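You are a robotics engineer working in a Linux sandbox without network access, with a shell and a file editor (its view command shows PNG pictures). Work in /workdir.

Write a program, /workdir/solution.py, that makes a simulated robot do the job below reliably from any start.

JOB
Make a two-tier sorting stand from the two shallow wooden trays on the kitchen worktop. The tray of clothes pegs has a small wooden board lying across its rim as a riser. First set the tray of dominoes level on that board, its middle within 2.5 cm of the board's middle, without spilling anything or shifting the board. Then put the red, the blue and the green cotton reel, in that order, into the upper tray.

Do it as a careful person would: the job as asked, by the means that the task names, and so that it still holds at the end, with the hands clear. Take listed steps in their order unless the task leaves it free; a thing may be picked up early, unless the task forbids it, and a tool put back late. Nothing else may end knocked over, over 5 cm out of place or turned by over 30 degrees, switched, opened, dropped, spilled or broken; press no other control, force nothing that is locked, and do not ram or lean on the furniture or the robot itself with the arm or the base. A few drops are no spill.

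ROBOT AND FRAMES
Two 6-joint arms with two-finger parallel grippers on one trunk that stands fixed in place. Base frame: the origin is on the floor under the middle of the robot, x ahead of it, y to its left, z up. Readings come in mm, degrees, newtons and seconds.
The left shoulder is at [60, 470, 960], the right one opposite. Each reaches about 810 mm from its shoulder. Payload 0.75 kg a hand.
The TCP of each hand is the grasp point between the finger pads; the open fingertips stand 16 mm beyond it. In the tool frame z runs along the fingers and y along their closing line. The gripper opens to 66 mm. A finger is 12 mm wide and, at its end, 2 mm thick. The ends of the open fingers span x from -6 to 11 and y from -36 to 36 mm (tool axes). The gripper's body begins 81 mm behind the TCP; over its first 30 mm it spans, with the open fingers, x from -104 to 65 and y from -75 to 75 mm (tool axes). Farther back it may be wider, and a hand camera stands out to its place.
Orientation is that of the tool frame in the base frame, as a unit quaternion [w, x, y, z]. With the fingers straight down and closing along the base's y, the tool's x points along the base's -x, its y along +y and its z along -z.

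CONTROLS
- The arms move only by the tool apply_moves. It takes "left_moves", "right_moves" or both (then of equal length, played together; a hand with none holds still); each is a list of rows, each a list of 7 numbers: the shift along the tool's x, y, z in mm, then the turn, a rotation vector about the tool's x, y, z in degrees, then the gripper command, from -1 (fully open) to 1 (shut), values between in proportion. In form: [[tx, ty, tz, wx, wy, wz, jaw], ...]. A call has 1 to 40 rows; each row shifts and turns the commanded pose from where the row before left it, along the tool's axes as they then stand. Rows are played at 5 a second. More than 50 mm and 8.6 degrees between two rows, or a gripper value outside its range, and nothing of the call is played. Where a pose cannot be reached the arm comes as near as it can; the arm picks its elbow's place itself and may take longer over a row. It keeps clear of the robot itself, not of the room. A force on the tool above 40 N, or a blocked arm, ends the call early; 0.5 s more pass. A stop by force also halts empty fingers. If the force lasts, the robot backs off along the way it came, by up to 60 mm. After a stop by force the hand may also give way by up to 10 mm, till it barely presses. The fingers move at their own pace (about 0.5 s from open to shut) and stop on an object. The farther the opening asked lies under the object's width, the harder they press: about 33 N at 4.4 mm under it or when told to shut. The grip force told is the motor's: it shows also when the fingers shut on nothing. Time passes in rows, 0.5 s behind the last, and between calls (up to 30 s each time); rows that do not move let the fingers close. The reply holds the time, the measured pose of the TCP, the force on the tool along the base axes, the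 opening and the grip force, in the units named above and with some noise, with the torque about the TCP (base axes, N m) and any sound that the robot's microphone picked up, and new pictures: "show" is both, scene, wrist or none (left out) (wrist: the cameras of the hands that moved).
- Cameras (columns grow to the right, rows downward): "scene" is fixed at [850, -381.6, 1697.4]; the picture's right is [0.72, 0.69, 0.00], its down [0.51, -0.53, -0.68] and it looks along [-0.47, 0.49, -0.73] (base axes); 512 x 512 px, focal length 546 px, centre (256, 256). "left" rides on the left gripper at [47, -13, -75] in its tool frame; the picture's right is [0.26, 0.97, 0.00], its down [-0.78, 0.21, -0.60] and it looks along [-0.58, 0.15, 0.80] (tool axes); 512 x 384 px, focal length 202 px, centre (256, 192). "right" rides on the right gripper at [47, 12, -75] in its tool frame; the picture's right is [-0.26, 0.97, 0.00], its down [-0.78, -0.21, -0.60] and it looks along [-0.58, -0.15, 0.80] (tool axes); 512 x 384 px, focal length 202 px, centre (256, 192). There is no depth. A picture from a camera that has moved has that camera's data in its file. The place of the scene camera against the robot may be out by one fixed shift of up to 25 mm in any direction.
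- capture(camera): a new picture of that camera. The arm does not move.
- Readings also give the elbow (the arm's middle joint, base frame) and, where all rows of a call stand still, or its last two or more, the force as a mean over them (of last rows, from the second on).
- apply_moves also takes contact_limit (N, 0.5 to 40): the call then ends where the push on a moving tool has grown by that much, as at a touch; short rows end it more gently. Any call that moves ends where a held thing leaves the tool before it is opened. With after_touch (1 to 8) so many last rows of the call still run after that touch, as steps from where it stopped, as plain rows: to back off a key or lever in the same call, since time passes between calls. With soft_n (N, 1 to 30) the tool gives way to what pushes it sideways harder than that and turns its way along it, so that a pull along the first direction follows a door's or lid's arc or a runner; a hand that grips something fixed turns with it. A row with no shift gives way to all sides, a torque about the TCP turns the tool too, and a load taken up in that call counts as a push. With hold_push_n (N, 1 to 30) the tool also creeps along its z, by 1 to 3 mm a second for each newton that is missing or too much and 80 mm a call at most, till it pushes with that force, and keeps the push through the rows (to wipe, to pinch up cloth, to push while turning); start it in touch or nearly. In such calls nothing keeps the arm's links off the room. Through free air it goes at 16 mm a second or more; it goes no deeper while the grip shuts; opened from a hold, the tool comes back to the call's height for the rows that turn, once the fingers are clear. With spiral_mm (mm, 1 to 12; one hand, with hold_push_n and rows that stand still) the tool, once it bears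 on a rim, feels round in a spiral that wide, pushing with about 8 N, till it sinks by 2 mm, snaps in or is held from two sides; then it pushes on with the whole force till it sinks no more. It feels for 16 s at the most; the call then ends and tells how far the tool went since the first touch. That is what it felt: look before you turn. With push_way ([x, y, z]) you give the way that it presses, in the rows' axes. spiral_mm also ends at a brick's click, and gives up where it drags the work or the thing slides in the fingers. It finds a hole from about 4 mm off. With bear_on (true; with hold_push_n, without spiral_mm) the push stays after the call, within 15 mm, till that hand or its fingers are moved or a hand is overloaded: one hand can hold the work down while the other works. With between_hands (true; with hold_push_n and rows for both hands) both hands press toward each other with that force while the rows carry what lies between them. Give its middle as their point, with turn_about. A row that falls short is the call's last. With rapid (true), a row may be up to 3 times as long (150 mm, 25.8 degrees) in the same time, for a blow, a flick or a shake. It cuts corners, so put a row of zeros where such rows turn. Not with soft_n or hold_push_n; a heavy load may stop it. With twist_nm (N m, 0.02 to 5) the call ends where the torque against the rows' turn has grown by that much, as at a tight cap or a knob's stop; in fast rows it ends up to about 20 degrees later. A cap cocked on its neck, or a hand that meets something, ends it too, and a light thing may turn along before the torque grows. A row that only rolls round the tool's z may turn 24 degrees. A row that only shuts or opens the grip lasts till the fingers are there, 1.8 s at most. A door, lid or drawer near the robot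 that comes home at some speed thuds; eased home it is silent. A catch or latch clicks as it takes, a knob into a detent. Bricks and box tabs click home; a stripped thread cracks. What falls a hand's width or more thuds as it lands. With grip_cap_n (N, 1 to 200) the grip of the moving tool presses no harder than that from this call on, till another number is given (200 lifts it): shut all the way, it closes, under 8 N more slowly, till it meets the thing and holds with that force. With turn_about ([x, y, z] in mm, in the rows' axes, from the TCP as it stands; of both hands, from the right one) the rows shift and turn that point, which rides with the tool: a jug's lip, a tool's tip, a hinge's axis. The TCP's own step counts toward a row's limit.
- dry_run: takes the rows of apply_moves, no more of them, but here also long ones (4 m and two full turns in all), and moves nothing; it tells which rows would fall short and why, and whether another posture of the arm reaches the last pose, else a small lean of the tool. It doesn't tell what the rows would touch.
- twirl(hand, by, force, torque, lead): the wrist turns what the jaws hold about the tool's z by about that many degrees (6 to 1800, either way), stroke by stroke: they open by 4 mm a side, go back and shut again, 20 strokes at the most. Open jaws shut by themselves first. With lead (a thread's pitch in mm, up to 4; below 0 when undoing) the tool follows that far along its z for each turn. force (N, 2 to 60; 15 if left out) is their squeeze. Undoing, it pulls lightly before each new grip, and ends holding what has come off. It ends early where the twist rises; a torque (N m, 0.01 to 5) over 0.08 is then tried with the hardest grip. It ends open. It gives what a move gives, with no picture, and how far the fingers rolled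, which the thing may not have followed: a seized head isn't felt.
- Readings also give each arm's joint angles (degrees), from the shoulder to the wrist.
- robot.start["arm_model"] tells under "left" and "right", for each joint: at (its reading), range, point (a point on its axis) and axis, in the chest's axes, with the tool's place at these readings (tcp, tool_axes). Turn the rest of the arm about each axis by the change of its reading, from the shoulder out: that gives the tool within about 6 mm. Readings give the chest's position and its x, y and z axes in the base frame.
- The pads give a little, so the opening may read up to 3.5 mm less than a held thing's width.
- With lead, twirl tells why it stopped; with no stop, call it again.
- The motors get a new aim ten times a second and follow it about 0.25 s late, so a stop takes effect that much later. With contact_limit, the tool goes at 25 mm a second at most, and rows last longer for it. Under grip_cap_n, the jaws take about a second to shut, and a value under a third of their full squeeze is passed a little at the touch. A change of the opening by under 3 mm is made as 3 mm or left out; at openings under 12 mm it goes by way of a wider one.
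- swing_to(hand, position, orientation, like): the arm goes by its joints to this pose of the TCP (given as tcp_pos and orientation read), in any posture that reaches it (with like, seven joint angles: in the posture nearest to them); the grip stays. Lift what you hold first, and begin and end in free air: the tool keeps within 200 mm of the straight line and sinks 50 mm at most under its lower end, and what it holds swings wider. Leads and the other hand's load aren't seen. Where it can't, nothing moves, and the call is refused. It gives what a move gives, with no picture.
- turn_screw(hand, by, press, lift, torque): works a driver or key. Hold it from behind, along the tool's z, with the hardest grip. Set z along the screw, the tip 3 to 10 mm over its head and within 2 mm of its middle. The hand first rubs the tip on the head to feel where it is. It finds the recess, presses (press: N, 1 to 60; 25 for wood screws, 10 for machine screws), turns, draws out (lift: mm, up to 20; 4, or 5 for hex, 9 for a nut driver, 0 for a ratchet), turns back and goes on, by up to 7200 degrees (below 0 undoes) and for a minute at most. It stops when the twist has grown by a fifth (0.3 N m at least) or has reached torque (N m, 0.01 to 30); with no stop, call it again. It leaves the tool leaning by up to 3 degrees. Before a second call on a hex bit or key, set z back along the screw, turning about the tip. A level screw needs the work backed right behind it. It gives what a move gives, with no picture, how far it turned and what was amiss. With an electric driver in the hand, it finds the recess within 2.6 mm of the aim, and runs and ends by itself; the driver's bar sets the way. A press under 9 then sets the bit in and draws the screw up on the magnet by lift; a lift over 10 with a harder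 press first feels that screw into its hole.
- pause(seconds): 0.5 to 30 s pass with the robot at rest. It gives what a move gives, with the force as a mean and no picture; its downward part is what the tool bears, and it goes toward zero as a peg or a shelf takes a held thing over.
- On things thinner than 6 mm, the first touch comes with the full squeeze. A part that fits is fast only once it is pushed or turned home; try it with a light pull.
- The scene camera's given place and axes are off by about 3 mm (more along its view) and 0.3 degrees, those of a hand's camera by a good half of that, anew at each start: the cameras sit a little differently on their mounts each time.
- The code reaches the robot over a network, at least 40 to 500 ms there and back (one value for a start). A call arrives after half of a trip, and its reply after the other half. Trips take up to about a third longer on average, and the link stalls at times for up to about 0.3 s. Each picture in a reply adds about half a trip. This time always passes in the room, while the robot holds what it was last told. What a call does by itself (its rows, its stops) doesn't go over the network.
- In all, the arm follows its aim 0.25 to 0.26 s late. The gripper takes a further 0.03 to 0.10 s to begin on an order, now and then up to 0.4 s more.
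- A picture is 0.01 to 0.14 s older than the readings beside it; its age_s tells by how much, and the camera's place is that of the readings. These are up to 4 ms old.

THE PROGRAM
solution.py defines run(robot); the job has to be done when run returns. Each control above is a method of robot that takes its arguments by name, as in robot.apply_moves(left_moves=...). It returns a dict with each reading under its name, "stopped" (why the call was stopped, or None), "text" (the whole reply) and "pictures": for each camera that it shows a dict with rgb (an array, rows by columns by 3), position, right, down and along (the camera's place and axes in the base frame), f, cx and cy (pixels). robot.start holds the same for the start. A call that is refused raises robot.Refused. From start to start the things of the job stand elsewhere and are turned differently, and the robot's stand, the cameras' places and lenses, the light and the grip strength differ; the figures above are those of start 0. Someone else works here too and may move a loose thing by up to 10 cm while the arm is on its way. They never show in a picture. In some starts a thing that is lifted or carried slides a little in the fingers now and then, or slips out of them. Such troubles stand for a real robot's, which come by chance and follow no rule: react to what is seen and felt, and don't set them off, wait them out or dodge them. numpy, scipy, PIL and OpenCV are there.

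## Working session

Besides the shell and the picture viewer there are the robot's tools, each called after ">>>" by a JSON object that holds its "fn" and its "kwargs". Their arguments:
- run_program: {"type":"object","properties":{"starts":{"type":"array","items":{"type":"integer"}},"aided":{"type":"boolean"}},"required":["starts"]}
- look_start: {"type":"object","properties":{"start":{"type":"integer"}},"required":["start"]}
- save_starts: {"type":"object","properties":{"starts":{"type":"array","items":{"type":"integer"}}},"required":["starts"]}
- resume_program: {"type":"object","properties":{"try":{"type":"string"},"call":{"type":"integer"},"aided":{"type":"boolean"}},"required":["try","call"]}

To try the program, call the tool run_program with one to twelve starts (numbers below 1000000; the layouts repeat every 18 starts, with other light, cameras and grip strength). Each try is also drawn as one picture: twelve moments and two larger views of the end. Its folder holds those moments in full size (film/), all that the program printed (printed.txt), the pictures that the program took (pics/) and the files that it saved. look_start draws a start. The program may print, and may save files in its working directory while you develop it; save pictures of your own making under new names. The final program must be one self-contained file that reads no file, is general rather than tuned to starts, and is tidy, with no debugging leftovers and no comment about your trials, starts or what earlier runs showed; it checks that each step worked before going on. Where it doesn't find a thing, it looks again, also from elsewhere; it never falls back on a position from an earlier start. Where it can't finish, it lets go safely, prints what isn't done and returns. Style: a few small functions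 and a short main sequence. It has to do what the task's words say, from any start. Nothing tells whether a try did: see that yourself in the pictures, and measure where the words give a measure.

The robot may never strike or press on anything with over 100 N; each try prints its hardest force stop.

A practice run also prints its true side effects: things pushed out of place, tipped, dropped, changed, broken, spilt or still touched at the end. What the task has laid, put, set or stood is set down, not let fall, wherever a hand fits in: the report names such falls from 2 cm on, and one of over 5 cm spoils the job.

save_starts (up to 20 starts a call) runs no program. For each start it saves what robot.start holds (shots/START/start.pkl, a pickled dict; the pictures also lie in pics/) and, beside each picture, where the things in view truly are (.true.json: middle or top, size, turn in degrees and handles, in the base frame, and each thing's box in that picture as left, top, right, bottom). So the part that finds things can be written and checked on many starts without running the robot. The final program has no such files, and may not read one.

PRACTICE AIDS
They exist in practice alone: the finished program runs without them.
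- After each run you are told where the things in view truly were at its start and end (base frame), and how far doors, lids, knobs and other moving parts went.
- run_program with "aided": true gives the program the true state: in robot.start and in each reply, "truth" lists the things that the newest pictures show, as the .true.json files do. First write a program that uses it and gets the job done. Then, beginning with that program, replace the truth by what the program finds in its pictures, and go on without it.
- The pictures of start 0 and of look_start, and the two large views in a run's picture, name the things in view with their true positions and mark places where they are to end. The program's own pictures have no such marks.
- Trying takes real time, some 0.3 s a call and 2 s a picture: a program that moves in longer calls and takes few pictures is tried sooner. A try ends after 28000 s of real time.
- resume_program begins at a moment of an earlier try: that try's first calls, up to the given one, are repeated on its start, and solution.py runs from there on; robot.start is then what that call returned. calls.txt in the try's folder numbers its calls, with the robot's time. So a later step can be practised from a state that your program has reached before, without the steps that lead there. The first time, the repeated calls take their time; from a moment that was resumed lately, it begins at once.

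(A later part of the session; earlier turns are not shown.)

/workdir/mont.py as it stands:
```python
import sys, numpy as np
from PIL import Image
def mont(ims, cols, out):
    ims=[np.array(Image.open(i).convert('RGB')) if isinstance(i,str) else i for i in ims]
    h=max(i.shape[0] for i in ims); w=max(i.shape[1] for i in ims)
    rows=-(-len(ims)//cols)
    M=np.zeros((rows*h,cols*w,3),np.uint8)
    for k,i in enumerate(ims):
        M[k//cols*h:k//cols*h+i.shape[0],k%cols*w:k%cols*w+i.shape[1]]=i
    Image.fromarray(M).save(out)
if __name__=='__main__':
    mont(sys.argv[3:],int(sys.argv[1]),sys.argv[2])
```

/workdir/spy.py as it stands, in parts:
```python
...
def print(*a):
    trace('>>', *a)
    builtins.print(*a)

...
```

>>> {"fn": "run_program", "kwargs": {"starts": [116,117,118,119,120,121,122,123,124,125,113], "aided": true}}

```text
start 116: the program ran to its end; ended at 197 s after 129 calls; force stops 0; side effects: none; picture: runs/018_start116/film.png
truly, at the start (base frame, mm): domino box middle [345.0, 393.0, 935.0], turned -90.0 degrees; bare bread board middle [370.0, 20.0, 973.0], turned -90.0 degrees; cotton reel middle [444.0, -171.0, 924.0], turned -65.0 degrees; cotton reel middle [398.0, -299.0, 924.0], turned -129.0 degrees; cotton reel middle [499.0, -158.0, 924.0], turned -140.0 degrees; clothes peg middle [290.0, -25.0, 916.0], turned -86.0 degrees; clothes peg middle [264.0, -23.0, 916.0], turned -86.0 degrees; clothes peg middle [264.0, 62.0, 916.0], turned -95.0 degrees; clothes peg middle [292.0, 62.0, 916.0], turned -85.0 degrees; clothes peg middle [319.0, -25.0, 916.0], turned -94.0 degrees; clothes peg middle [319.0, 63.0, 916.0], turned -96.0 degrees; peg box middle [370.0, 20.0, 935.0], turned -90.0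 degrees; clothes peg middle [430.0, -21.0, 916.0], turned -94.0 degrees; clothes peg middle [434.0, 63.0, 916.0], turned -92.0 degrees; clothes peg middle [462.0, -21.0, 916.0], turned -88.0 degrees; clothes peg middle [462.0, 62.0, 916.0], turned -85.0 degrees
truly, at the end (base frame, mm): domino box middle [369.0, 17.0, 1011.0], turned -91.0 degrees; bare bread board middle [370.0, 20.0, 973.0], turned -90.0 degrees; cotton reel middle [348.0, 32.0, 1013.0], turned -52.0 degrees; cotton reel middle [416.0, 3.0, 1013.0], turned -93.0 degrees; cotton reel middle [346.0, -15.0, 1013.0], turned -109.0 degrees; water jug middle [586.0, 454.0, 985.0], turned -10.0 degrees; batter jug middle [578.0, 722.0, 965.0], turned 20.0 degrees; enamel bowl middle [635.0, -610.0, 945.0], turned 180.0 degrees; mug middle [571.0, -373.0, 948.0], turned -170.0 degrees
truly, parts that move: kitchen scale tare button slides from 0 (shut) to 2 (open) mm: -0 at the start, -0 to -0 on the way, -0 at the end; Cumin drawer slides from 0 (shut) to 101 (open) mm: 0 at the start, 0 to 0 on the way, 0 at the end
Done.

start 117: the program ran to its end; ended at 172 s after 119 calls; force stops 0; side effects: none; picture: runs/018_start117/film.png
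truly, at the start (base frame, mm): domino box middle [399.0, 206.0, 935.0], turned -90.0 degrees; bare bread board middle [370.0, -30.0, 973.0], turned -90.0 degrees; cotton reel middle [416.0, -179.0, 924.0], turned 162.0 degrees; cotton reel middle [454.0, -273.0, 924.0], turned -127.0 degrees; cotton reel middle [365.0, -200.0, 924.0], turned -20.0 degrees; clothes peg middle [292.0, 12.0, 916.0], turned -85.0 degrees; clothes peg middle [264.0, 12.0, 916.0], turned -95.0 degrees; clothes peg middle [319.0, 13.0, 916.0], turned -96.0 degrees; 0-4 domino middle [308.0, 151.0, 914.0], turned -90.0 degrees; 1-4 domino middle [342.0, 150.0, 914.0], turned -90.0 degrees; clothes peg middle [319.0, -75.0, 916.0], turned -94.0 degrees; clothes peg middle [290.0, -75.0, 916.0], turned -86.0 degrees; peg box middle [370.0, -30.0, 935.0], turned -90.0 degrees; clothes peg middle [264.0, -73.0, 916.0], turned -86.0 degrees; 2-5 domino middle [378.0, 149.0, 914.0], turned -90.0 degrees; 0-2 domino middle [308.0, 207.0, 914.0], turned -90.0 degrees
truly, at the end (base frame, mm): domino box middle [368.0, -30.0, 1011.0], turned -91.0 degrees; bare bread board middle [370.0, -30.0, 973.0], turned -90.0 degrees; cotton reel middle [384.0, -21.0, 1013.0], turned 155.0 degrees; cotton reel middle [315.0, 24.0, 1013.0], turned -94.0 degrees; cotton reel middle [351.0, -46.0, 1013.0], turned -8.0 degrees; batter jug middle [578.0, 672.0, 965.0], turned 20.0 degrees; water jug middle [586.0, 404.0, 985.0], turned -10.0 degrees; enamel bowl middle [635.0, -660.0, 945.0], turned 180.0 degrees
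truly, parts that move: kitchen scale tare button slides from 0 (shut) to 2 (open) mm: -0 at the start, -0 to -0 on the way, -0 at the end
Done.

start 118: the program ran to its end; ended at 231 s after 164 calls; force stops 0; side effects: none; picture: runs/018_start118/film.png
truly, at the start (base frame, mm): domino box middle [334.0, 373.0, 935.0], turned -90.0 degrees; bare bread board middle [370.0, -30.0, 973.0], turned -90.0 degrees; cotton reel middle [443.0, -241.0, 924.0], turned 125.0 degrees; cotton reel middle [400.0, -366.0, 924.0], turned -106.0 degrees; cotton reel middle [288.0, -311.0, 924.0], turned 132.0 degrees; clothes peg middle [292.0, 12.0, 916.0], turned -85.0 degrees; clothes peg middle [264.0, 12.0, 916.0], turned -95.0 degrees; clothes peg middle [319.0, 13.0, 916.0], turned -96.0 degrees; peg box middle [370.0, -30.0, 935.0], turned -90.0 degrees; clothes peg middle [264.0, -73.0, 916.0], turned -86.0 degrees; clothes peg middle [290.0, -75.0, 916.0], turned -86.0 degrees; clothes peg middle [434.0, 13.0, 916.0], turned -92.0 degrees; clothes peg middle [462.0, 12.0, 916.0], turned -85.0 degrees; clothes peg middle [430.0, -71.0, 916.0], turned -94.0 degrees; clothes peg middle [462.0, -71.0, 916.0], turned -88.0 degrees; 1-4 domino middle [277.0, 317.0, 914.0], turned -90.0 degrees
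truly, at the end (base frame, mm): domino box middle [369.0, -33.0, 1011.0], turned -91.0 degrees; bare bread board middle [370.0, -30.0, 973.0], turned -90.0 degrees; cotton reel middle [422.0, 6.0, 1013.0], turned 165.0 degrees; cotton reel middle [352.0, 20.0, 1013.0], turned -56.0 degrees; cotton reel middle [389.0, -36.0, 1013.0], turned 151.0 degrees; mug middle [571.0, -423.0, 948.0], turned -170.0 degrees; water jug middle [586.0, 404.0, 985.0], turned -10.0 degrees; enamel bowl middle [635.0, -660.0, 945.0], turned 180.0 degrees
truly, parts that move: kitchen scale tare button slides from 0 (shut) to 2 (open) mm: -0 at the start, -0 to -0 on the way, -0 at the end
Done.

start 119: the program ran to its end; ended at 244 s after 134 calls; force stops 0; side effects: domino1 tipped; domino2 tipped; domino3 tipped; domino4 tipped; domino5 tipped; domino6 tipped; picture: runs/018_start119/film.png
truly, at the start (base frame, mm): domino box middle [511.0, 268.0, 935.0], turned -90.0 degrees; bare bread board middle [420.0, 20.0, 973.0], turned -90.0 degrees; cotton reel middle [417.0, -125.0, 924.0], turned 70.0 degrees; cotton reel middle [452.0, -311.0, 924.0], turned -40.0 degrees; cotton reel middle [430.0, -249.0, 924.0], turned 112.0 degrees; clothes peg middle [314.0, 62.0, 916.0], turned -95.0 degrees; clothes peg middle [342.0, 62.0, 916.0], turned -85.0 degrees; clothes peg middle [369.0, 63.0, 916.0], turned -96.0 degrees; clothes peg middle [314.0, -23.0, 916.0], turned -86.0 degrees; clothes peg middle [340.0, -25.0, 916.0], turned -86.0 degrees; clothes peg middle [369.0, -25.0, 916.0], turned -94.0 degrees; peg box middle [420.0, 20.0, 935.0], turned -90.0 degrees; 0-4 domino middle [420.0, 213.0, 914.0], turned -90.0 degrees; clothes peg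 middle [484.0, 63.0, 916.0], turned -92.0 degrees; 1-4 domino middle [454.0, 212.0, 914.0], turned -90.0 degrees; clothes peg middle [480.0, -22.0, 916.0], turned -94.0 degrees
truly, at the end (base frame, mm): domino box middle [419.0, 20.0, 1011.0], turned -91.0 degrees; bare bread board middle [420.0, 20.0, 973.0], turned -90.0 degrees; cotton reel middle [412.0, 1.0, 1013.0], turned 60.0 degrees; cotton reel middle [379.0, 82.0, 1013.0], turned 7.0 degrees; cotton reel middle [444.0, 36.0, 1013.0], turned 131.0 degrees; water jug middle [637.0, 454.0, 985.0], turned -10.0 degrees
truly, parts that move: kitchen scale tare button slides from 0 (shut) to 2 (open) mm: -0 at the start, -0 to -0 on the way, -0 at the end
Done.

start 120: the program ran to its end; ended at 217 s after 158 calls; force stops 0; side effects: domino1 tipped; domino7 tipped; picture: runs/018_start120/film.png
truly, at the start (base frame, mm): domino box middle [343.0, 163.0, 935.0], turned -90.0 degrees; bare bread board middle [370.0, -80.0, 973.0], turned -90.0 degrees; cotton reel middle [481.0, -233.0, 924.0], turned -77.0 degrees; cotton reel middle [365.0, -358.0, 924.0], turned 48.0 degrees; cotton reel middle [388.0, -292.0, 924.0], turned -127.0 degrees; clothes peg middle [290.0, -125.0, 916.0], turned -86.0 degrees; clothes peg middle [264.0, -123.0, 916.0], turned -86.0 degrees; clothes peg middle [319.0, -125.0, 916.0], turned -94.0 degrees; peg box middle [370.0, -80.0, 935.0], turned -90.0 degrees; clothes peg middle [292.0, -38.0, 916.0], turned -85.0 degrees; clothes peg middle [264.0, -38.0, 916.0], turned -95.0 degrees; clothes peg middle [319.0, -37.0, 916.0], turned -96.0 degrees; clothes peg middle [462.0, -121.0, 916.0], turned -88.0 degrees; clothes peg middle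 [434.0, -37.0, 916.0], turned -92.0 degrees; 0-6 domino middle [288.0, 219.0, 914.0], turned -90.0 degrees; 1-6 domino middle [322.0, 219.0, 914.0], turned -90.0 degrees
truly, at the end (base frame, mm): domino box middle [371.0, -75.0, 1011.0], turned -90.0 degrees; bare bread board middle [370.0, -80.0, 973.0], turned -90.0 degrees; cotton reel middle [417.0, -34.0, 1013.0], turned -56.0 degrees; cotton reel middle [353.0, -32.0, 1015.0], turned 78.0 degrees; cotton reel middle [422.0, -93.0, 1013.0], turned -110.0 degrees; batter jug middle [578.0, 622.0, 965.0], turned 20.0 degrees; mug middle [571.0, -473.0, 948.0], turned -170.0 degrees; egg middle [549.0, 788.0, 936.0], turned -180.0 degrees; teaspoon middle [560.0, -350.0, 909.0], turned -170.0 degrees; water jug middle [586.0, 354.0, 985.0], turned -10.0 degrees
truly, parts that move: kitchen scale tare button slides from 0 (shut) to 2 (open) mm: -0 at the start, -0 to -0 on the way, -0 at the end
Done.

start 121: the program ran to its end; ended at 215 s after 155 calls; force stops 0; side effects: none; picture: runs/018_start121/film.png
truly, at the start (base frame, mm): domino box middle [345.0, 312.0, 935.0], turned -90.0 degrees; bare bread board middle [370.0, -30.0, 973.0], turned -90.0 degrees; cotton reel middle [354.0, -206.0, 924.0], turned -37.0 degrees; cotton reel middle [440.0, -342.0, 924.0], turned 34.0 degrees; cotton reel middle [435.0, -267.0, 924.0], turned -18.0 degrees; clothes peg middle [292.0, 12.0, 916.0], turned -85.0 degrees; clothes peg middle [264.0, 12.0, 916.0], turned -95.0 degrees; clothes peg middle [319.0, 13.0, 916.0], turned -96.0 degrees; clothes peg middle [290.0, -75.0, 916.0], turned -86.0 degrees; clothes peg middle [264.0, -73.0, 916.0], turned -86.0 degrees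; peg box middle [370.0, -30.0, 935.0], turned -90.0 degrees; clothes peg middle [430.0, -71.0, 916.0], turned -94.0 degrees; clothes peg middle [434.0, 13.0, 916.0], turned -92.0 degrees; 1-4 domino middle [288.0, 256.0, 914.0], turned -90.0 degrees; 0-4 domino middle [254.0, 257.0, 914.0], turned -90.0 degrees; 2-5 domino middle [324.0, 255.0, 914.0], turned -90.0 degrees
truly, at the end (base frame, mm): domino box middle [370.0, -30.0, 1011.0], turned -91.0 degrees; bare bread board middle [370.0, -30.0, 973.0], turned -90.0 degrees; cotton reel middle [402.0, -38.0, 1013.0], turned -109.0 degrees; cotton reel middle [344.0, 22.0, 1013.0], turned 83.0 degrees; cotton reel middle [343.0, -30.0, 1013.0], turned -6.0 degrees; batter jug middle [578.0, 672.0, 965.0], turned 20.0 degrees; mug middle [571.0, -423.0, 948.0], turned -170.0 degrees; water jug middle [586.0, 404.0, 985.0], turned -10.0 degrees; enamel bowl middle [635.0, -660.0, 945.0], turned 180.0 degrees
truly, parts that move: Cumin drawer slides from 0 (shut) to 101 (open) mm: 0 at the start, 0 to 0 on the way, 0 at the end; Pepper drawer slides from 0 (shut) to 101 (open) mm: 0 at the start, 0 to 0 on the way, 0 at the end; Cloves drawer slides from 0 (shut) to 101 (open) mm: 0 at the start, 0 to 0 on the way, 0 at the end; Paprika drawer slides from 0 (shut) to 101 (open) mm: 0 at the start, 0 to 0 on the way, 0 at the end; kitchen scale tare button slides from 0 (shut) to 2 (open) mm: -0 at the start, -0 to -0 on the way, -0 at the end
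Done.

start 122: the program ran to its end; ended at 192 s after 123 calls; force stops 0; side effects: none; picture: runs/018_start122/film.png
truly, at the start (base frame, mm): domino box middle [333.0, 315.0, 935.0], turned -90.0 degrees; bare bread board middle [370.0, -30.0, 973.0], turned -90.0 degrees; cotton reel middle [457.0, -315.0, 924.0], turned -54.0 degrees; cotton reel middle [353.0, -294.0, 924.0], turned 163.0 degrees; cotton reel middle [301.0, -284.0, 924.0], turned -166.0 degrees; clothes peg middle [292.0, 12.0, 916.0], turned -85.0 degrees; clothes peg middle [264.0, 12.0, 916.0], turned -95.0 degrees; clothes peg middle [319.0, 13.0, 916.0], turned -96.0 degrees; peg box middle [370.0, -30.0, 935.0], turned -90.0 degrees; clothes peg middle [264.0, -73.0, 916.0], turned -86.0 degrees; clothes peg middle [290.0, -75.0, 916.0], turned -86.0 degrees; clothes peg middle [319.0, -75.0, 916.0], turned -94.0 degrees; clothes peg middle [434.0, 13.0, 916.0], turned -92.0 degrees; 1-4 domino middle [276.0, 259.0, 914.0], turned -90.0 degrees; 2-5 domino middle [312.0, 258.0, 914.0], turned -90.0 degrees; clothes peg middle [462.0, 12.0, 916.0], turned -85.0 degrees
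truly, at the end (base frame, mm): domino box middle [369.0, -31.0, 1011.0], turned -91.0 degrees; bare bread board middle [370.0, -30.0, 973.0], turned -90.0 degrees; cotton reel middle [387.0, 19.0, 1013.0], turned -15.0 degrees; cotton reel middle [413.0, -58.0, 1013.0], turned -151.0 degrees; cotton reel middle [351.0, -17.0, 1013.0], turned -146.0 degrees; batter jug middle [578.0, 672.0, 965.0], turned 20.0 degrees; mug middle [571.0, -423.0, 948.0], turned -170.0 degrees; water jug middle [586.0, 404.0, 985.0], turned -10.0 degrees; enamel bowl middle [635.0, -660.0, 945.0], turned 180.0 degrees
truly, parts that move: kitchen scale tare button slides from 0 (shut) to 2 (open) mm: -0 at the start, -0 to -0 on the way, -0 at the end
Done.

start 123: the program ran to its end; ended at 157 s after 119 calls; force stops 0; side effects: none; picture: runs/018_start123/film.png
truly, at the start (base frame, mm): domino box middle [396.0, 251.0, 935.0], turned -90.0 degrees; bare bread board middle [420.0, 20.0, 973.0], turned -90.0 degrees; cotton reel middle [548.0, -130.0, 924.0], turned -169.0 degrees; cotton reel middle [473.0, -277.0, 924.0], turned -113.0 degrees; cotton reel middle [377.0, -290.0, 924.0], turned -130.0 degrees; clothes peg middle [314.0, 62.0, 916.0], turned -95.0 degrees; clothes peg middle [342.0, 62.0, 916.0], turned -85.0 degrees; clothes peg middle [369.0, 63.0, 916.0], turned -96.0 degrees; clothes peg middle [314.0, -23.0, 916.0], turned -86.0 degrees; clothes peg middle [340.0, -25.0, 916.0], turned -86.0 degrees; clothes peg middle [369.0, -25.0, 916.0], turned -94.0 degrees; peg box middle [420.0, 20.0, 935.0], turned -90.0 degrees; 0-4 domino middle [305.0, 196.0, 914.0], turned -90.0 degrees; 1-4 domino middle [339.0, 195.0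, 914.0], turned -90.0 degrees; 2-5 domino middle [375.0, 194.0, 914.0], turned -90.0 degrees; 4-4 domino middle [411.0, 195.0, 914.0], turned -90.0 degrees
truly, at the end (base frame, mm): domino box middle [418.0, 20.0, 1011.0], turned -91.0 degrees; bare bread board middle [420.0, 20.0, 973.0], turned -90.0 degrees; cotton reel middle [398.0, 7.0, 1013.0], turned 178.0 degrees; cotton reel middle [437.0, 43.0, 1013.0], turned -105.0 degrees; cotton reel middle [365.0, 72.0, 1013.0], turned -90.0 degrees
truly, parts that move: kitchen scale tare button slides from 0 (shut) to 2 (open) mm: -0 at the start, -0 to -0 on the way, -0 at the end
Done.

start 124: the program ran to its end; ended at 178 s after 125 calls; force stops 0; side effects: none; picture: runs/018_start124/film.png
truly, at the start (base frame, mm): domino box middle [401.0, 185.0, 935.0], turned -90.0 degrees; bare bread board middle [370.0, -30.0, 973.0], turned -90.0 degrees; cotton reel middle [416.0, -211.0, 924.0], turned -145.0 degrees; cotton reel middle [342.0, -255.0, 924.0], turned -47.0 degrees; cotton reel middle [374.0, -330.0, 924.0], turned 109.0 degrees; 0-4 domino middle [310.0, 130.0, 914.0], turned -90.0 degrees; clothes peg middle [292.0, 12.0, 916.0], turned -85.0 degrees; clothes peg middle [264.0, 12.0, 916.0], turned -95.0 degrees; clothes peg middle [319.0, 13.0, 916.0], turned -96.0 degrees; 1-4 domino middle [344.0, 129.0, 914.0], turned -90.0 degrees; 2-5 domino middle [380.0, 128.0, 914.0], turned -90.0 degrees; 0-2 domino middle [310.0, 186.0, 914.0], turned -90.0 degrees; 1-2 domino middle [346.0, 185.0, 914.0], turned -90.0 degrees; clothes peg middle [290.0, -75.0, 916.0], turned -86.0 degrees; peg box middle [370.0, -30.0, 935.0], turned -90.0 degrees; clothes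 peg middle [264.0, -73.0, 916.0], turned -86.0 degrees
truly, at the end (base frame, mm): domino box middle [370.0, -29.0, 1011.0], turned -90.0 degrees; bare bread board middle [370.0, -30.0, 973.0], turned -90.0 degrees; cotton reel middle [386.0, 7.0, 1013.0], turned -127.0 degrees; cotton reel middle [415.0, -55.0, 1013.0], turned -33.0 degrees; cotton reel middle [351.0, -25.0, 1013.0], turned 141.0 degrees; batter jug middle [578.0, 672.0, 965.0], turned 20.0 degrees; water jug middle [586.0, 404.0, 985.0], turned -10.0 degrees; enamel bowl middle [635.0, -660.0, 945.0], turned 180.0 degrees
truly, parts that move: kitchen scale tare button slides from 0 (shut) to 2 (open) mm: -0 at the start, -0 to -0 on the way, -0 at the end
Done.

start 125: the program ran to its end; ended at 231 s after 138 calls; force stops 0; side effects: none; picture: runs/018_start125/film.png
truly, at the start (base frame, mm): domino box middle [510.0, 268.0, 935.0], turned -90.0 degrees; bare bread board middle [370.0, 20.0, 973.0], turned -90.0 degrees; cotton reel middle [394.0, -253.0, 924.0], turned 140.0 degrees; cotton reel middle [396.0, -308.0, 924.0], turned 21.0 degrees; cotton reel middle [353.0, -174.0, 924.0], turned -47.0 degrees; clothes peg middle [292.0, 62.0, 916.0], turned -85.0 degrees; clothes peg middle [264.0, 62.0, 916.0], turned -95.0 degrees; clothes peg middle [319.0, 63.0, 916.0], turned -96.0 degrees; peg box middle [370.0, 20.0, 935.0], turned -90.0 degrees; clothes peg middle [290.0, -25.0, 916.0], turned -86.0 degrees; clothes peg middle [264.0, -23.0, 916.0], turned -86.0 degrees; clothes peg middle [319.0, -25.0, 916.0], turned -94.0 degrees; clothes peg middle [403.0, 65.0, 916.0], turned -92.0 degrees; clothes peg middle [434.0, 63.0, 916.0],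 turned -92.0 degrees; clothes peg middle [403.0, -20.0, 916.0], turned -93.0 degrees; clothes peg middle [430.0, -22.0, 916.0], turned -94.0 degrees
truly, at the end (base frame, mm): domino box middle [370.0, 20.0, 1011.0], turned -91.0 degrees; bare bread board middle [370.0, 20.0, 973.0], turned -90.0 degrees; cotton reel middle [354.0, 33.0, 1013.0], turned 128.0 degrees; cotton reel middle [389.0, -20.0, 1013.0], turned 69.0 degrees; cotton reel middle [314.0, -16.0, 1013.0], turned -2.0 degrees; water jug middle [587.0, 454.0, 985.0], turned -10.0 degrees; batter jug middle [578.0, 722.0, 965.0], turned 20.0 degrees; Cumin drawer middle [297.0, 955.0, 1340.0], slid to 0.0 (shut 0.0, open 101.0); mug middle [571.0, -374.0, 948.0], turned -170.0 degrees; enamel bowl middle [635.0, -610.0, 945.0], turned 180.0 degrees; Pepper drawer middle [179.0, 955.0, 1340.0], slid to 0.0 (shut 0.0, open 101.0)
truly, parts that move: Cumin drawer slides from 0 (shut) to 101 (open) mm: 0 at the start, 0 to 0 on the way, 0 at the end; Pepper drawer slides from 0 (shut) to 101 (open) mm: 0 at the start, 0 to 0 on the way, 0 at the end; kitchen scale tare button slides from 0 (shut) to 2 (open) mm: -0 at the start, -0 to -0 on the way, -0 at the end
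Done.

start 113: the program ran to its end; ended at 201 s after 114 calls; force stops 0; side effects: none; picture: runs/018_start113/film.png
truly, at the start (base frame, mm): domino box middle [336.0, 312.0, 935.0], turned -90.0 degrees; bare bread board middle [370.0, -80.0, 973.0], turned -90.0 degrees; cotton reel middle [388.0, -351.0, 924.0], turned -166.0 degrees; cotton reel middle [462.0, -220.0, 924.0], turned -25.0 degrees; cotton reel middle [400.0, -268.0, 924.0], turned -72.0 degrees; clothes peg middle [290.0, -125.0, 916.0], turned -86.0 degrees; clothes peg middle [264.0, -123.0, 916.0], turned -86.0 degrees; 1-6 domino middle [315.0, 368.0, 914.0], turned -90.0 degrees; 0-6 domino middle [281.0, 368.0, 914.0], turned -90.0 degrees; 3-3 domino middle [351.0, 367.0, 914.0], turned -90.0 degrees; 0-0 domino middle [245.0, 367.0, 914.0], turned -90.0 degrees; peg box middle [370.0, -80.0, 935.0], turned -90.0 degrees; 4-6 domino middle [387.0, 368.0, 914.0], turned -90.0 degrees; clothes peg middle [430.0, -121.0, 916.0], turned -94.0 degrees; clothes peg middle [292.0, -38.0, 916.0], turned -85.0 degrees; clothes peg middle [264.0, -38.0, 916.0], turned -95.0 degrees
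truly, at the end (base frame, mm): domino box middle [370.0, -82.0, 1011.0], turned -91.0 degrees; bare bread board middle [370.0, -80.0, 973.0], turned -90.0 degrees; cotton reel middle [417.0, -37.0, 1013.0], turned -135.0 degrees; cotton reel middle [351.0, -30.0, 1013.0], turned -41.0 degrees; cotton reel middle [388.0, -88.0, 1013.0], turned -46.0 degrees; batter jug middle [578.0, 622.0, 965.0], turned 20.0 degrees; mug middle [571.0, -473.0, 948.0], turned -170.0 degrees; water jug middle [586.0, 354.0, 985.0], turned -10.0 degrees
truly, parts that move: kitchen scale tare button slides from 0 (shut) to 2 (open) mm: -0 at the start, -0 to -0 on the way, -0 at the end
Done.
```

```bash
cd /workdir; python3 rep.py 018; for s in 119 120; do echo == $s; grep -v "^   fit\|capture" runs/018_start$s/trace.txt | cut -c1-190 | awk '/in tray\?|on worktop/{exit} {print}'; done
```

```text
113 L5 off [ 0 -2] board [0 0] nudged [0 0] maxtilt 4 release 0,0,3 depth 31/32/32/17/17 corr>0.97 slide -0,-1,-0 plans 3 Done. 
116 L8 off [-1 -3] board [0 0] nudged [0 0] maxtilt 6 release 2,0,0 depth 31/31/31/31/31/31 corr>0.97 slide -0,-0,-0 plans 4 Done. 
117 L9 off [-2  0] board [0 0] nudged [0 0] maxtilt 3 release 1,0,0 depth 31/31/31/31/31/31/31 corr>0.99 slide 0,-2,1 plans 3 Done. 
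118 L10 off [-1 -3] board [0 0] nudged [0 0] maxtilt 4 release 0,0,1 depth 30/-1/-0/29/29/26/27/27/27 corr>0.95 slide 0,-0,-3 plans 4 Done. 
119 L11 off [-1  0] board [0 0] nudged [0 0] maxtilt 3 release 1,5,0 depth 29/30/30/30/29/30 corr>0.98 slide -0,-2,-1 plans 3 Done. 
120 L12 off [1 5] board [0 0] nudged [0 0] maxtilt 3 release 9,5,1 depth 27/27/27/20/21/21/21/20/21/24/26 corr>0.90 slide -0,-0,-3 plans 4 Done. ['#29 (left hand): the held thing left the tool; th']
121 L13 off [0 0] board [0 0] nudged [0 0] maxtilt 2 release 0,4,2 depth 31/31/30/30/29/30 corr>0.97 slide -0,0,-3 plans 4 Done. ['#25 (left hand): the held thing left the tool; th']
122 L14 off [-1 -1] board [0 0] nudged [0 0] maxtilt 3 release 3,3,1 depth 29/30/30/30/29/30/29/30/30 corr>0.98 slide 1,-2,0 plans 3 Done. 
123 L15 off [-2  0] board [0 0] nudged [0 0] maxtilt 1 release 0,0,0 depth 34/33/33/34 corr>0.97 slide 2,-1,-0 plans 3 Done. 
124 L16 off [0 1] board [0 0] nudged [0 0] maxtilt 2 release 0,0,0 depth 30/30/30/31/31/31/31 corr>0.98 slide -0,-2,-1 plans 3 Done. 
125 L17 off [0 0] board [0 0] nudged [0 0] maxtilt 3 release 0,4,2 depth 30/30/30/30 corr>0.97 slide 0,1,-1 plans 3 Done. 
== 119
 #1 3s l [ 264  566 1165] z [ -1  -1 -57] F [11  4 11] op 65.9 0  TRAY [511 268 935] yaw 0 tilt 0
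 #2 6s r [ 264 -566 1166] z [ -1   1 -57] F [10 -3 10] op 65.9 0  [ 417 -125  924] [ 452 -311  924] [ 430 -249  924]
placed 265.76071678157984
 #4 22s l [ 365  304 1136] z [ 10   1 -56] F [-10   7  -9] op 47.9 0  TRAY [511 268 935] yaw 0 tilt 0
follow base [402.4  11.6 910.6] tray [492.2 260.9 910.6] [0.  0.  0.4]
align left 0.92 232 1 offset [-17.3  -5.    5.8] skew [-1.3  1.9 -2.5]
 #7 28s l [ 393  288 1116] z [ -2 -26 -51] F [-14   2  -9] op 47.9 0  TRAY [511 268 935] yaw 0 tilt 0
 #8 30s l [ 394  293 1012] z [ -1 -26 -51] F [1 0 7] op 47.9 0  TRAY [511 268 935] yaw 0 tilt 0
 #9 31s l [ 392  290 1005] z [ -1 -26 -51] F [2 0 7] op 47.9 0  TRAY [511 268 935] yaw 0 tilt 0
follow base [402.4  11.6 910.7] tray [492.2 260.8 910.7] [0.  0.  0.4]
 #11 36s l [393 266 950] z [ -1 -26 -51] F [2 0 7] op 47.9 0  TRAY [511 268 935] yaw 0 tilt 0
follow base [402.4  11.6 910.7] tray [492.2 260.7 910.7] [0.  0.  0.4]
 #13 38s l [393 266 949] z [ -1 -26 -51] F [-6  1  2] op 13.0 0  TRAY [511 268 935] yaw 0 tilt 0
 #14 40s l [394 266 943] z [ -1 -26 -51] F [4 0 6] op 13.0 0  TRAY [511 268 935] yaw 0 tilt 0
 #15 41s l [392 266 937] z [ -1 -26 -51] F [1 0 6] op 13.0 0  TRAY [511 268 935] yaw 0 tilt 0
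 #16 42s l [393 266 936] z [ -1 -26 -51] F [1 0 8] op 13.0 0  TRAY [511 268 935] yaw 0 tilt 0
 #17 44s l [393 266 936] z [ -1 -26 -51] F [-1  1  8] op 3.2 33  TRAY [509 268 935] yaw 0 tilt 0
follow base [402.4  11.6 910.8] tray [489.8 260.6 910.8] [0.  0.  0.3]
 #19 48s l [312 267 936] z [  0 -27 -51] F [18 -3 10] op 3.2 33  TRAY [429 269 935] yaw 0 tilt 0
 #20 49s l [307 266 936] z [ -1 -27 -51] F [17 -4  7] op 3.2 34  TRAY [423 267 935] yaw -1 tilt 0
 #21 51s l [300 264 934] z [ -2 -26 -51] F [-1  0  4] op 48.2 0  TRAY [435 265 935] yaw 0 tilt 0
 #22 53s l [ 298  292 1006] z [ -4 -26 -51] F [  1  -1 -10] op 48.2 0  TRAY [421 276 935] yaw -5 tilt 0
follow base [402.4  11.6 910.8] tray [402.1 268.2 910.8] [ 0.   0.  -4.7]
placed 256.5959717933652
 #24 56s l [ 301  290 1117] z [ -3 -26 -51] F [ 0  0 -9] op 48.2 0  TRAY [421 276 935] yaw -5 tilt 0
 #25 61s l [ 296  316 1139] z [ 12   0 -56] F [ -7   8 -11] op 48.2 0  TRAY [421 276 935] yaw -5 tilt 0
follow base [402.4  11.6 910.8] tray [402.  268.2 910.9] [ 0.   0.  -4.7]
align left 0.94 244 1 offset [-17.4  -5.1   6.1] skew [-1.4  1.9 -2.6]
 #28 64s l [ 394  370 1119] z [ 26  -3 -51] F [ 0 -1  7] op 48.2 0  TRAY [421 276 935] yaw -5 tilt 0
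 #29 66s l [ 393  371 1008] z [ 26  -4 -51] F [0 0 7] op 48.2 0  TRAY [421 276 935] yaw -5 tilt 0
follow base [402.4  11.6 910.8] tray [402.  268.2 910.9] [ 0.   0.  -4.7]
 #31 70s l [421 371 951] z [ 25  -4 -51] F [ 0 -1  7] op 48.2 0  TRAY [421 276 935] yaw -5 tilt 0
follow base [402.4  11.6 910.8] tray [402.  268.1 910.9] [ 0.   0.  -4.6]
 #33 72s l [421 373 950] z [ 25  -3 -51] F [1 1 5] op 13.3 0  TRAY [421 276 935] yaw -5 tilt 0
 #34 74s l [419 370 946] z [ 25  -4 -51] F [2 1 8] op 13.3 0  TRAY [421 276 935] yaw -5 tilt 0
 #35 75s l [420 370 938] z [ 26  -4 -51] F [2 1 8] op 13.3 0  TRAY [421 276 935] yaw -5 tilt 0
 #36 77s l [420 370 935] z [ 26  -3 -51] F [-1  0  4] op 13.3 0  TRAY [421 276 935] yaw -5 tilt 0
 #37 78s l [420 370 934] z [ 26  -3 -51] F [ 0 -1 10] op 6.8 33  TRAY [421 276 935] yaw -5 tilt 0
follow base [402.3  11.6 910.8] tray [402.  268.2 910.9] [ 0.   0.  -4.6]
 #40 82s l [415 372 935] z [ 23  -8 -52] F [  2  -3 -14] op 7.6 33  TRAY [416 275 935] yaw -5 tilt 0
watch 0.99 [ 1.2 -0.1 -1.1  4.4 -2.   0.3] depth 29
 #42 86s l [418 372 952] z [ 23  -7 -52] F [  3   1 -18] op 7.6 33  TRAY [420 275 950] yaw -5 tilt 1
watch 0.99 [-0.1 -0.1 -0.2  5.4 -1.6  1.1] depth 30
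follow base [402.3  11.7 910.8] tray [400.3 268.7 926.8] [ 1.7  0.5 -4.1]
 #45 90s l [ 427  370 1049] z [ 23  -9 -52] F [  2   0 -16] op 7.6 33  TRAY [ 427  274 1049] yaw -5 tilt 0
watch 0.99 [ 0.1 -0.1 -0.5  5.3 -1.6  0.8] depth 30
 #47 93s l [ 424  372 1058] z [ 24  -9 -51] F [17 -6 -2] op 7.6 33  TRAY [ 425  275 1060] yaw -5 tilt 1
watch 0.98 [ 0.2 -0.1 -0.4  5.5 -1.9  0.6] depth 30
 #49 96s l [ 419  373 1051] z [ 23  -9 -52] F [17 -5 -1] op 7.6 33  TRAY [ 420  276 1053] yaw -5 tilt 1
watch 0.98 [ 0.9 -0.1 -1.1  5.1 -1.6  0.3] depth 29
follow base [402.3  11.7 910.7] tray [ 399.8  268.1 1028.6] [-0.5  0.3 -4.5]
 #52 104s l [ 410  117 1055] z [ 25  -7 -51] F [-12  18 -14] op 7.6 33  TRAY [ 422   25 1054] yaw 0 tilt 3
watch 0.98 [ 0.1 -0.2 -0.2  5.7 -2.   0.6] depth 30
follow base [402.2  11.9 910.7] tray [ 406.3   16.9 1031. ] [ 1.5 -2.1  0.9]
 #55 108s l [ 408  111 1046] z [ 24  -8 -51] F [ 0 -2  2] op 7.6 33  TRAY [ 421   19 1048] yaw 0 tilt 1
 #56 110s l [ 407  114 1024] z [ 23  -8 -52] F [ 2 -3  3] op 7.6 33  TRAY [ 420   22 1027] yaw 0 tilt 0
 #57 111s l [ 408  115 1020] z [ 23  -8 -52] F [1 0 1] op 7.6 33  TRAY [ 420   23 1021] yaw 0 tilt 0
 #58 113s l [ 407  114 1012] z [ 23  -6 -52] F [-12  16 -11] op 7.2 34  TRAY [ 419   23 1012] yaw 0 tilt 1
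 #59 115s l [ 408  112 1010] z [ 23  -6 -52] F [-2  1  0] op 7.2 33  TRAY [ 419   21 1011] yaw -1 tilt 0
 #60 116s l [ 408  112 1009] z [ 23  -6 -52] F [ 2 -3  7] op 7.2 33  TRAY [ 419   20 1011] yaw -1 tilt 0
 #61 117s l [ 408  111 1009] z [ 24  -6 -52] F [ 1 -3  7] op 7.2 33  TRAY [ 419   20 1011] yaw -1 tilt 0
 #62 119s l [ 408  112 1009] z [ 24  -6 -52] F [  9 -15  14] op 7.2 33  TRAY [ 419   20 1011] yaw -1 tilt 0
 #63 120s l [ 407  113 1005] z [ 23  -6 -52] F [0 0 6] op 30.2 0  TRAY [ 419   20 1011] yaw -1 tilt 0
 #64 123s l [ 385  116 1070] z [ 22  -4 -53] F [ 1  1 -8] op 30.2 0  TRAY [ 419   20 1011] yaw -1 tilt 0
 #65 124s l [ 382  117 1132] z [ 23  -6 -52] F [-10  15 -12] op 30.2 0  TRAY [ 419   20 1011] yaw -1 tilt 0
 #66 126s l [ 384  115 1124] z [ 22  -5 -53] F [-1  1  4] op 30.2 0  TRAY [ 419   20 1011] yaw -1 tilt 0
 #67 128s l [ 266  567 1165] z [ -1   0 -57] F [12  4  8] op 30.2 0  TRAY [ 419   20 1011] yaw -1 tilt 0
follow base [402.2  11.9 910.7] tray [401.3  11.3 986.9] [ 0.   0.  -0.8]
placed 1.0857671315361968
== 120
 #1 1s l [ 265  566 1163] z [ -1  -1 -57] F [ 4  2 -2] op 66.0 0  TRAY [343 163 935] yaw 0 tilt 0
 #2 4s r [ 266 -567 1165] z [ -1   0 -57] F [11 -4  7] op 66.0 0  [ 481 -233  924] [ 365 -358  924] [ 388 -292  924]
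placed 245.91689441785158
 #4 20s l [ 211  229 1144] z [ 11   2 -56] F [ -4  10 -10] op 48.0 0  TRAY [343 163 935] yaw 0 tilt 0
follow base [364.8 -57.3 915.1] tray [337.4 186.9 915.1] [ 0.   0.  -0.1]
align left 0.94 234 5 offset [-19.9  16.5  13.4] skew [ 3.3  6.2 -2. ]
 #7 22s l [ 325  260 1112] z [ 29   3 -49] F [  7 -11   8] op 48.0 0  TRAY [343 163 935] yaw 0 tilt 0
 #8 24s l [ 323  272 1011] z [ 30   2 -49] F [ 1 -4  6] op 48.0 0  TRAY [343 163 935] yaw 0 tilt 0
 #9 25s l [ 324  269 1002] z [ 30   3 -49] F [-1  2  5] op 48.0 0  TRAY [343 163 935] yaw 0 tilt 0
follow base [364.8 -57.4 915.3] tray [337.5 186.8 915.3] [ 0.  0. -0.]
 #11 28s l [349 265 949] z [ 30   3 -49] F [ 0 -2  6] op 48.0 0  TRAY [343 163 935] yaw 0 tilt 0
follow base [364.8 -57.4 915.4] tray [337.4 186.6 915.5] [0. 0. 0.]
 #13 30s l [348 265 948] z [ 30   3 -49] F [-1 -1  4] op 13.5 1  TRAY [343 173 935] yaw 1 tilt 0
 #14 31s l [350 265 944] z [ 30   3 -49] F [ 1 -5  8] op 13.5 1  TRAY [343 173 935] yaw 1 tilt 0
 #15 32s l [350 268 935] z [ 30   4 -49] F [ 2 -5  7] op 13.8 1  TRAY [343 177 935] yaw 1 tilt 0
 #16 33s l [351 268 935] z [ 30   3 -49] F [-2 -2 11] op 12.8 0  TRAY [343 177 935] yaw 1 tilt 0
 #17 34s l [351 267 935] z [ 30   3 -49] F [ 0 -4 19] op 11.8 0  TRAY [343 177 935] yaw 1 tilt 0
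 #18 35s l [351 268 935] z [ 30   3 -49] F [ 0 -1 21] op 12.0 0  TRAY [343 177 935] yaw 1 tilt 0
 #19 36s l [351 267 934] z [ 30   3 -49] F [-2  1 17] op 8.1 20  TRAY [343 178 935] yaw 1 tilt 0
follow base [364.8 -57.4 915.4] tray [337.7 201.7 915.6] [0. 0. 1.]
 #22 40s l [345 271 931] z [ 28  -3 -50] F [  8 -11  -7] op 8.1 20  TRAY [353 182 941] yaw 9 tilt 3
watch 0.97 [ 0.1 -0.3 -0.9  2.5 -1.8  7.1] depth 27
 #24 44s l [349 270 949] z [ 28  -3 -50] F [  1  -2 -17] op 7.9 20  TRAY [345 178 954] yaw 2 tilt 1
watch 0.96 [-0.1 -0.4 -0.6  2.8 -1.6  7.4] depth 27
 #26 46s l [352 269 954] z [ 28  -3 -50] F [  3  -1 -15] op 7.9 20  TRAY [347 177 958] yaw 1 tilt 2
watch 0.96 [-0.4 -0.3 -0.3  2.9 -1.8  7.5] depth 27
follow base [364.8 -57.4 915.5] tray [341.2 204.6 936.4] [ 0.6 -1.3  1.6]
 #29 50s l [ 353  261 1056] z [ 28  -6 -50] F [ 0 -1  1] op 0.0 16 STOP stopped in row 9 (left hand): the held thing left the tool; the comman TRAY [350 187 935] yaw 1 tilt 0
 #30 51s l [ 354  261 1056] z [ 28  -6 -49] F [ 3 -2  4] op 30.0 0  TRAY [350 187 935] yaw 1 tilt 0
 #31 53s l [ 331  267 1132] z [ 28  -5 -50] F [ 2  1 -9] op 30.0 0  TRAY [350 187 935] yaw 1 tilt 0
 #32 55s l [ 263  566 1162] z [ -2   0 -57] F [ 1 -1 -9] op 30.0 0  TRAY [350 187 935] yaw 1 tilt 0
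follow base [364.8 -57.4 915.5] tray [344.3 210.4 915.7] [0. 0. 1.]
placed 268.65525511092073
 #34 59s l [ 237  235 1130] z [ 16   4 -55] F [ -4  10 -10] op 48.0 0  TRAY [350 187 935] yaw 1 tilt 0
follow base [364.7 -57.4 915.5] tray [344.3 210.4 915.7] [0. 0. 1.]
align left 0.89 231 10 offset [-19.7  19.4   9.9] skew [ 4.3  6.  -2.6]
 #37 62s l [ 330  279 1113] z [ 29   4 -49] F [  7 -11   6] op 48.0 0  TRAY [350 187 935] yaw 1 tilt 0
 #38 63s l [ 328  291 1014] z [ 30   4 -49] F [ 1 -5  6] op 48.0 0  TRAY [350 187 935] yaw 1 tilt 0
 #39 64s l [ 329  289 1008] z [ 30   5 -49] F [0 0 6] op 48.0 0  TRAY [350 187 935] yaw 1 tilt 0
follow base [364.7 -57.4 915.5] tray [344.3 210.4 915.7] [0. 0. 1.]
 #41 68s l [354 285 954] z [ 30   4 -49] F [ 1 -3  7] op 48.0 0  TRAY [350 187 935] yaw 1 tilt 0
follow base [364.7 -57.4 915.5] tray [344.3 210.2 915.7] [0. 0. 1.]
 #43 69s l [354 285 952] z [ 29   4 -49] F [-1 -1  3] op 13.5 0  TRAY [350 193 935] yaw 2 tilt 0
 #44 70s l [355 285 948] z [ 30   4 -49] F [ 0 -4  7] op 13.7 2  TRAY [350 193 935] yaw 2 tilt 0
 #45 71s l [355 286 941] z [ 30   5 -49] F [-1 -5  8] op 13.7 1  TRAY [350 195 935] yaw 2 tilt 0
 #46 72s l [354 289 936] z [ 29   5 -49] F [-3 -2  4] op 13.7 1  TRAY [350 197 935] yaw 2 tilt 0
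 #47 74s l [354 289 935] z [ 29   5 -49] F [-1 -5 10] op 7.6 20  TRAY [350 200 935] yaw 2 tilt 0
follow base [364.7 -57.3 915.5] tray [344.5 223.9 915.7] [0.  0.  2.4]
 #50 77s l [354 294 943] z [ 29  -2 -50] F [  8 -10   0] op 8.2 20  TRAY [364 204 938] yaw 10 tilt 2
watch 0.95 [ -2.    0.7 -11.1   6.1  -1.2   6.2] depth 20
 #52 80s l [352 292 957] z [ 27  -4 -50] F [  1  -1 -18] op 8.1 20  TRAY [351 199 952] yaw 3 tilt 1
watch 0.95 [ -2.4   0.5 -10.2   6.7  -1.6   6.7] depth 21
 #54 81s l [356 290 965] z [ 28  -4 -50] F [  0  -1 -17] op 8.1 20  TRAY [355 197 961] yaw 3 tilt 2
watch 0.96 [-3.1  0.5 -9.4  7.3 -2.4  7. ] depth 21
follow base [364.7 -57.3 915.5] tray [349.7 226.7 936.4] [-0.7 -0.1  3. ]
 #57 85s l [ 358  285 1062] z [ 28  -4 -50] F [  2  -1 -16] op 7.9 20  TRAY [ 351  187 1057] yaw 0 tilt 2
watch 0.94 [ -2.7   0.6 -10.1   6.8  -1.4   7. ] depth 21
 #59 87s l [ 354  284 1071] z [ 30  -4 -49] F [ 13 -10   0] op 7.9 20  TRAY [ 345  186 1065] yaw -1 tilt 2
watch 0.93 [ -2.8   0.6 -10.4   6.7  -1.6   7.1] depth 20
 #61 89s l [ 351  286 1066] z [ 29  -3 -49] F [ 11 -10   0] op 7.9 20  TRAY [ 343  189 1059] yaw -1 tilt 2
watch 0.93 [-3.   0.7 -9.9  6.7 -1.1  7.1] depth 21
follow base [364.7 -57.3 915.5] tray [ 337.1  215.1 1037.4] [-0.1 -0.8 -0.4]
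 #64 95s l [ 377   18 1057] z [ 29  -3 -49] F [-12  26 -16] op 7.9 20  TRAY [ 372  -74 1046] yaw -1 tilt 2
watch 0.91 [-7.   0.9 -6.9  8.2 -1.2  9.5] depth 24
 #66 98s l [ 381   12 1057] z [ 28  -5 -50] F [-11  18 -14] op 7.9 20  TRAY [ 371  -80 1050] yaw -4 tilt 1
watch 0.90 [-8.7  0.9 -5.   8.7 -0.  10.4] depth 26
follow base [364.6 -56.9 915.5] tray [ 366.   -59.  1031.5] [ 0.2  1.8 -4.1]
 #69 101s l [ 376   12 1041] z [ 30  -3 -49] F [  7 -15   3] op 7.9 20  TRAY [ 373  -79 1030] yaw 0 tilt 1
 #70 102s l [ 373   13 1022] z [ 30  -2 -49] F [ 12 -27   2] op 7.8 20  TRAY [ 372  -78 1012] yaw 1 tilt 1
 #71 104s l [ 370   17 1025] z [ 31  -1 -48] F [ -4  12 -10] op 7.3 20  TRAY [ 370  -73 1013] yaw 1 tilt 1
 #72 105s l [ 371   16 1027] z [ 31   0 -48] F [ -9  20 -11] op 7.5 19  TRAY [ 370  -74 1014] yaw 0 tilt 2
 #73 106s l [ 374   16 1022] z [ 31   0 -48] F [-8 17 -5] op 7.0 20  TRAY [ 371  -74 1011] yaw 0 tilt 0
 #74 107s l [ 374   15 1022] z [ 31   0 -48] F [-4  9  5] op 7.0 20  TRAY [ 371  -74 1011] yaw 0 tilt 0
 #75 108s l [ 374   15 1022] z [ 31   0 -48] F [-3  5 11] op 7.0 20  TRAY [ 371  -75 1011] yaw 0 tilt 0
 #76 109s l [ 373   12 1012] z [ 31   0 -48] F [ 1 -4  7] op 30.1 0  TRAY [ 371  -75 1011] yaw 0 tilt 0
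 #77 111s l [ 348   18 1071] z [ 30   2 -49] F [ 0  2 -9] op 30.1 0  TRAY [ 371  -75 1011] yaw 0 tilt 0
 #78 112s l [ 346   21 1097] z [ 30   0 -49] F [  4 -11   0] op 30.1 0  TRAY [ 371  -75 1011] yaw 0 tilt 0
 #79 115s l [ 265  568 1167] z [ -1   0 -57] F [10  4  9] op 30.1 0  TRAY [ 371  -75 1011] yaw 0 tilt 0
follow base [364.9 -57.  915.5] tray [366.1 -53.2 991.7] [ 0.   0.  -0.4]
placed 3.8933403375732705
```

```bash
cd /workdir; cat > dom.py <<'E'
import sys,pickle,numpy as np
d=sys.argv[1]
log=pickle.load(open(d+'/log.pkl','rb')); last={}
for n,name,kw,r in log:
    ch=[]
    box=[t for t in r.get('truth') or [] if t['name']=='domino box']
    for t in r.get('truth') or []:
        if t['name'].endswith('domino') and box:
            b=box[0]; a=np.radians(b['yaw']+90); R=np.array([[np.cos(a),np.sin(a),0],[-np.sin(a),np.cos(a),0],[0,0,1]])
            v=np.array([*(R@(np.array(t['centre'])-b['centre'])),t['yaw']-b['yaw'],t['tilt']-b['tilt']])
            o=last.get(t['name'])
            if o is None: last[t['name']]=v
            elif np.linalg.norm((v-o)[:2])>8 or abs(v[4]-o[4])>6 or abs(v[3]-o[3])>15:
                ch.append('%s %s->%s'%(t['name'][:3],o.astype(int),v.astype(int))); last[t['name']]=v
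    if ch: print(n,name,*ch,sep='\n    ')
E
python3 dom.py runs/018_start119; ls runs/018_start119/pics | grep left.png
```

```text
22
    apply_moves
    0-2 [-91   1 -21   0   0]->[-75  -1 -18  -2 169]
    0-0 [-91  55 -21   0   0]->[-82  52 -20  -1 178]
    0-4 [-91 -55 -21   0   0]->[-88 -51 -20   7 179]
    1-2 [-55   0 -21   0   0]->[-37  -3  -2  -8 130]
    0-6 [-55  56 -21   0   0]->[-40  57 -12 -16 157]
    1-4 [-57 -56 -21   0   0]->[-44 -58  -8 -22 128]
    2-3 [-20  -1 -21   0   0]->[-11   0 -20   7   1]
    1-6 [-20  56 -21   0   0]->[ -7  56 -21   1   1]
23
    capture
    0-2 [-75  -1 -18  -2 169]->[-74  -1 -21  -2 180]
    1-4 [-44 -58  -8 -22 128]->[-63 -67 -21  -5 180]
    0-6 [-40  57 -12 -16 157]->[-42  62 -21 -16 180]
    1-2 [-37  -3  -2  -8 130]->[-36 -42 -21 183 179]
    2-5 [-21 -57 -21   0   0]->[-11 -56 -21   3   0]
63
    apply_moves
    1-6 [ -7  56 -21   1   1]->[ -6  46 -21   5   0]
70
    apply_moves
    0-0 [-82  52 -20  -1 178]->[ 51 -56 -21   3   0]
    0-0 [ 51 -56 -21   3   0]->[-83  53 -21  -4 180]
71
    capture
    0-0 [-83  53 -21  -4 180]->[ 51 -56 -21   3   0]
    0-0 [ 51 -56 -21   3   0]->[-83  53 -21  -4 180]
72
    apply_moves
    0-0 [-83  53 -21  -4 180]->[ 51 -56 -21   3   0]
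102
    apply_moves
    0-0 [ 51 -56 -21   3   0]->[-83  53 -21  -4 180]
114
    apply_moves
    0-0 [-83  53 -21  -4 180]->[ 51 -56 -21   3   0]
000_left.png
008_left.png
033_left.png
046_left.png
048_left.png
051_left.png
054_left.png
057_left.png
059_left.png
063_left.png
```

```bash
cd /workdir; cat dev.py; cat runs/018_start120/calls.txt | head -30; ls runs/018_start120/pics | head -40; cat runs/018_start120/pics/008_left.json 2>/dev/null | head -30; nproc
```

```text
import pickle, json, glob, sys, time
import numpy as np, cv2
from mont import mont
for f in sorted(glob.glob('/workdir/src/[a-y]_*.py')):
    exec(compile(open(f).read(), f, 'exec'))
np.set_printoptions(precision=1, suppress=True, linewidth=200)
def load_start(i):
    s=pickle.load(open(f'/workdir/shots/{i}/start.pkl','rb'))
    T={}
    for c in ['scene','left','right']:
        for t in json.load(open(f'/workdir/shots/{i}/pics/000_{c}.true.json'))['things']:
            T[(t['name'],tuple(t['centre']))]=t
    return s,list(T.values())
def true_poses(T):
    d=[t for t in T if t['name']=='domino box'][0]; b=[t for t in T if t['name']=='bare bread board'][0]
    return pose(np.array(d['centre'])-[0,0,30],turn(z=d['yaw']+90)), pose(np.array(b['centre'])-[0,0,68],turn(z=b['yaw']+90))
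def draw(view, bodies, k=2, others=(), im=None):
    if im is None: im=cv2.resize(view.rgb.astype(np.uint8),None,fx=k,fy=k,interpolation=cv2.INTER_CUBIC)
    for j,(sh,fr) in enumerate(bodies):
        pts,nr=visible_edges(view,sh,fr,[b for i,b in enumerate(bodies) if i!=j]+list(others))
        if len(pts)==0: continue
        px=view.project(carry(fr,pts)); off,st=edge_offsets(view,px,nr,2)
        for p,o,s in zip(px,off,st):
            cv2.circle(im,tuple(np.round(((p+.5)*k-.5)*16).astype(int)),16,(0,255,0) if abs(o)<1 and s>5 else (255,0,0),-1,shift=4)
    return im
def load_pic(d,n,c):
    from PIL import Image
    p=json.load(open(f'{d}/pics/{n:03d}_{c}.json')); p['rgb']=np.array(Image.open(f'{d}/pics/{n:03d}_{c}.png').convert('RGB')); return p
def load_run(d):
    """list of (n, name, kw, reply, picture or None)"""
    log=pickle.load(open(d+'/log.pkl','rb'))
    import os,re
    pics=sorted(f for f in os.listdir(d+'/pics') if f.endswith('.png') and not f.startswith('000'))
    out=[];k=0
    for n,name,kw,r in log:
        p=None
        if name=='capture':
            p=load_pic(d,int(pics[k][:3]),kw['camera']); k+=1
        out.append((n,name,kw,r,p))
    return out
def reading(r,side):
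    w,x,y,z=r[side+'_orientation']
    return pose(r[side+'_tcp_pos'],Rotation.from_quat([x,y,z,w]).as_matrix())
1 1.3 s swing_to
2 3.6 s swing_to
3 3.6 s capture
4 20.0 s apply_moves
5 20.1 s capture
6 20.3 s capture
7 22.5 s apply_moves
8 23.9 s apply_moves
9 25.0 s apply_moves
10 25.1 s capture
11 28.2 s apply_moves
12 28.4 s capture
13 29.9 s apply_moves
14 30.9 s apply_moves
15 32.0 s apply_moves
16 33.0 s apply_moves
17 34.1 s apply_moves
18 35.1 s apply_moves
19 36.5 s apply_moves
20 36.6 s capture
21 37.3 s capture
22 40.2 s apply_moves
23 40.3 s capture
24 43.7 s apply_moves
25 43.8 s capture
26 45.7 s apply_moves
27 45.8 s capture
28 46.7 s capture
29 49.7 s apply_moves
30 51.1 s apply_moves
000_left.json
000_left.png
000_right.json
000_right.png
000_scene.json
000_scene.png
003_scene.json
003_scene.png
006_scene.json
006_scene.png
007_left.json
007_left.png
011_scene.json
011_scene.png
013_scene.json
013_scene.png
022_scene.json
022_scene.png
023_left.json
023_left.png
025_left.json
025_left.png
028_left.json
028_left.png
030_left.json
030_left.png
031_scene.json
031_scene.png
037_scene.json
037_scene.png
039_scene.json
039_scene.png
040_left.json
040_left.png
045_scene.json
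045_scene.png
047_scene.json
047_scene.png
054_scene.json
054_scene.png
2
```

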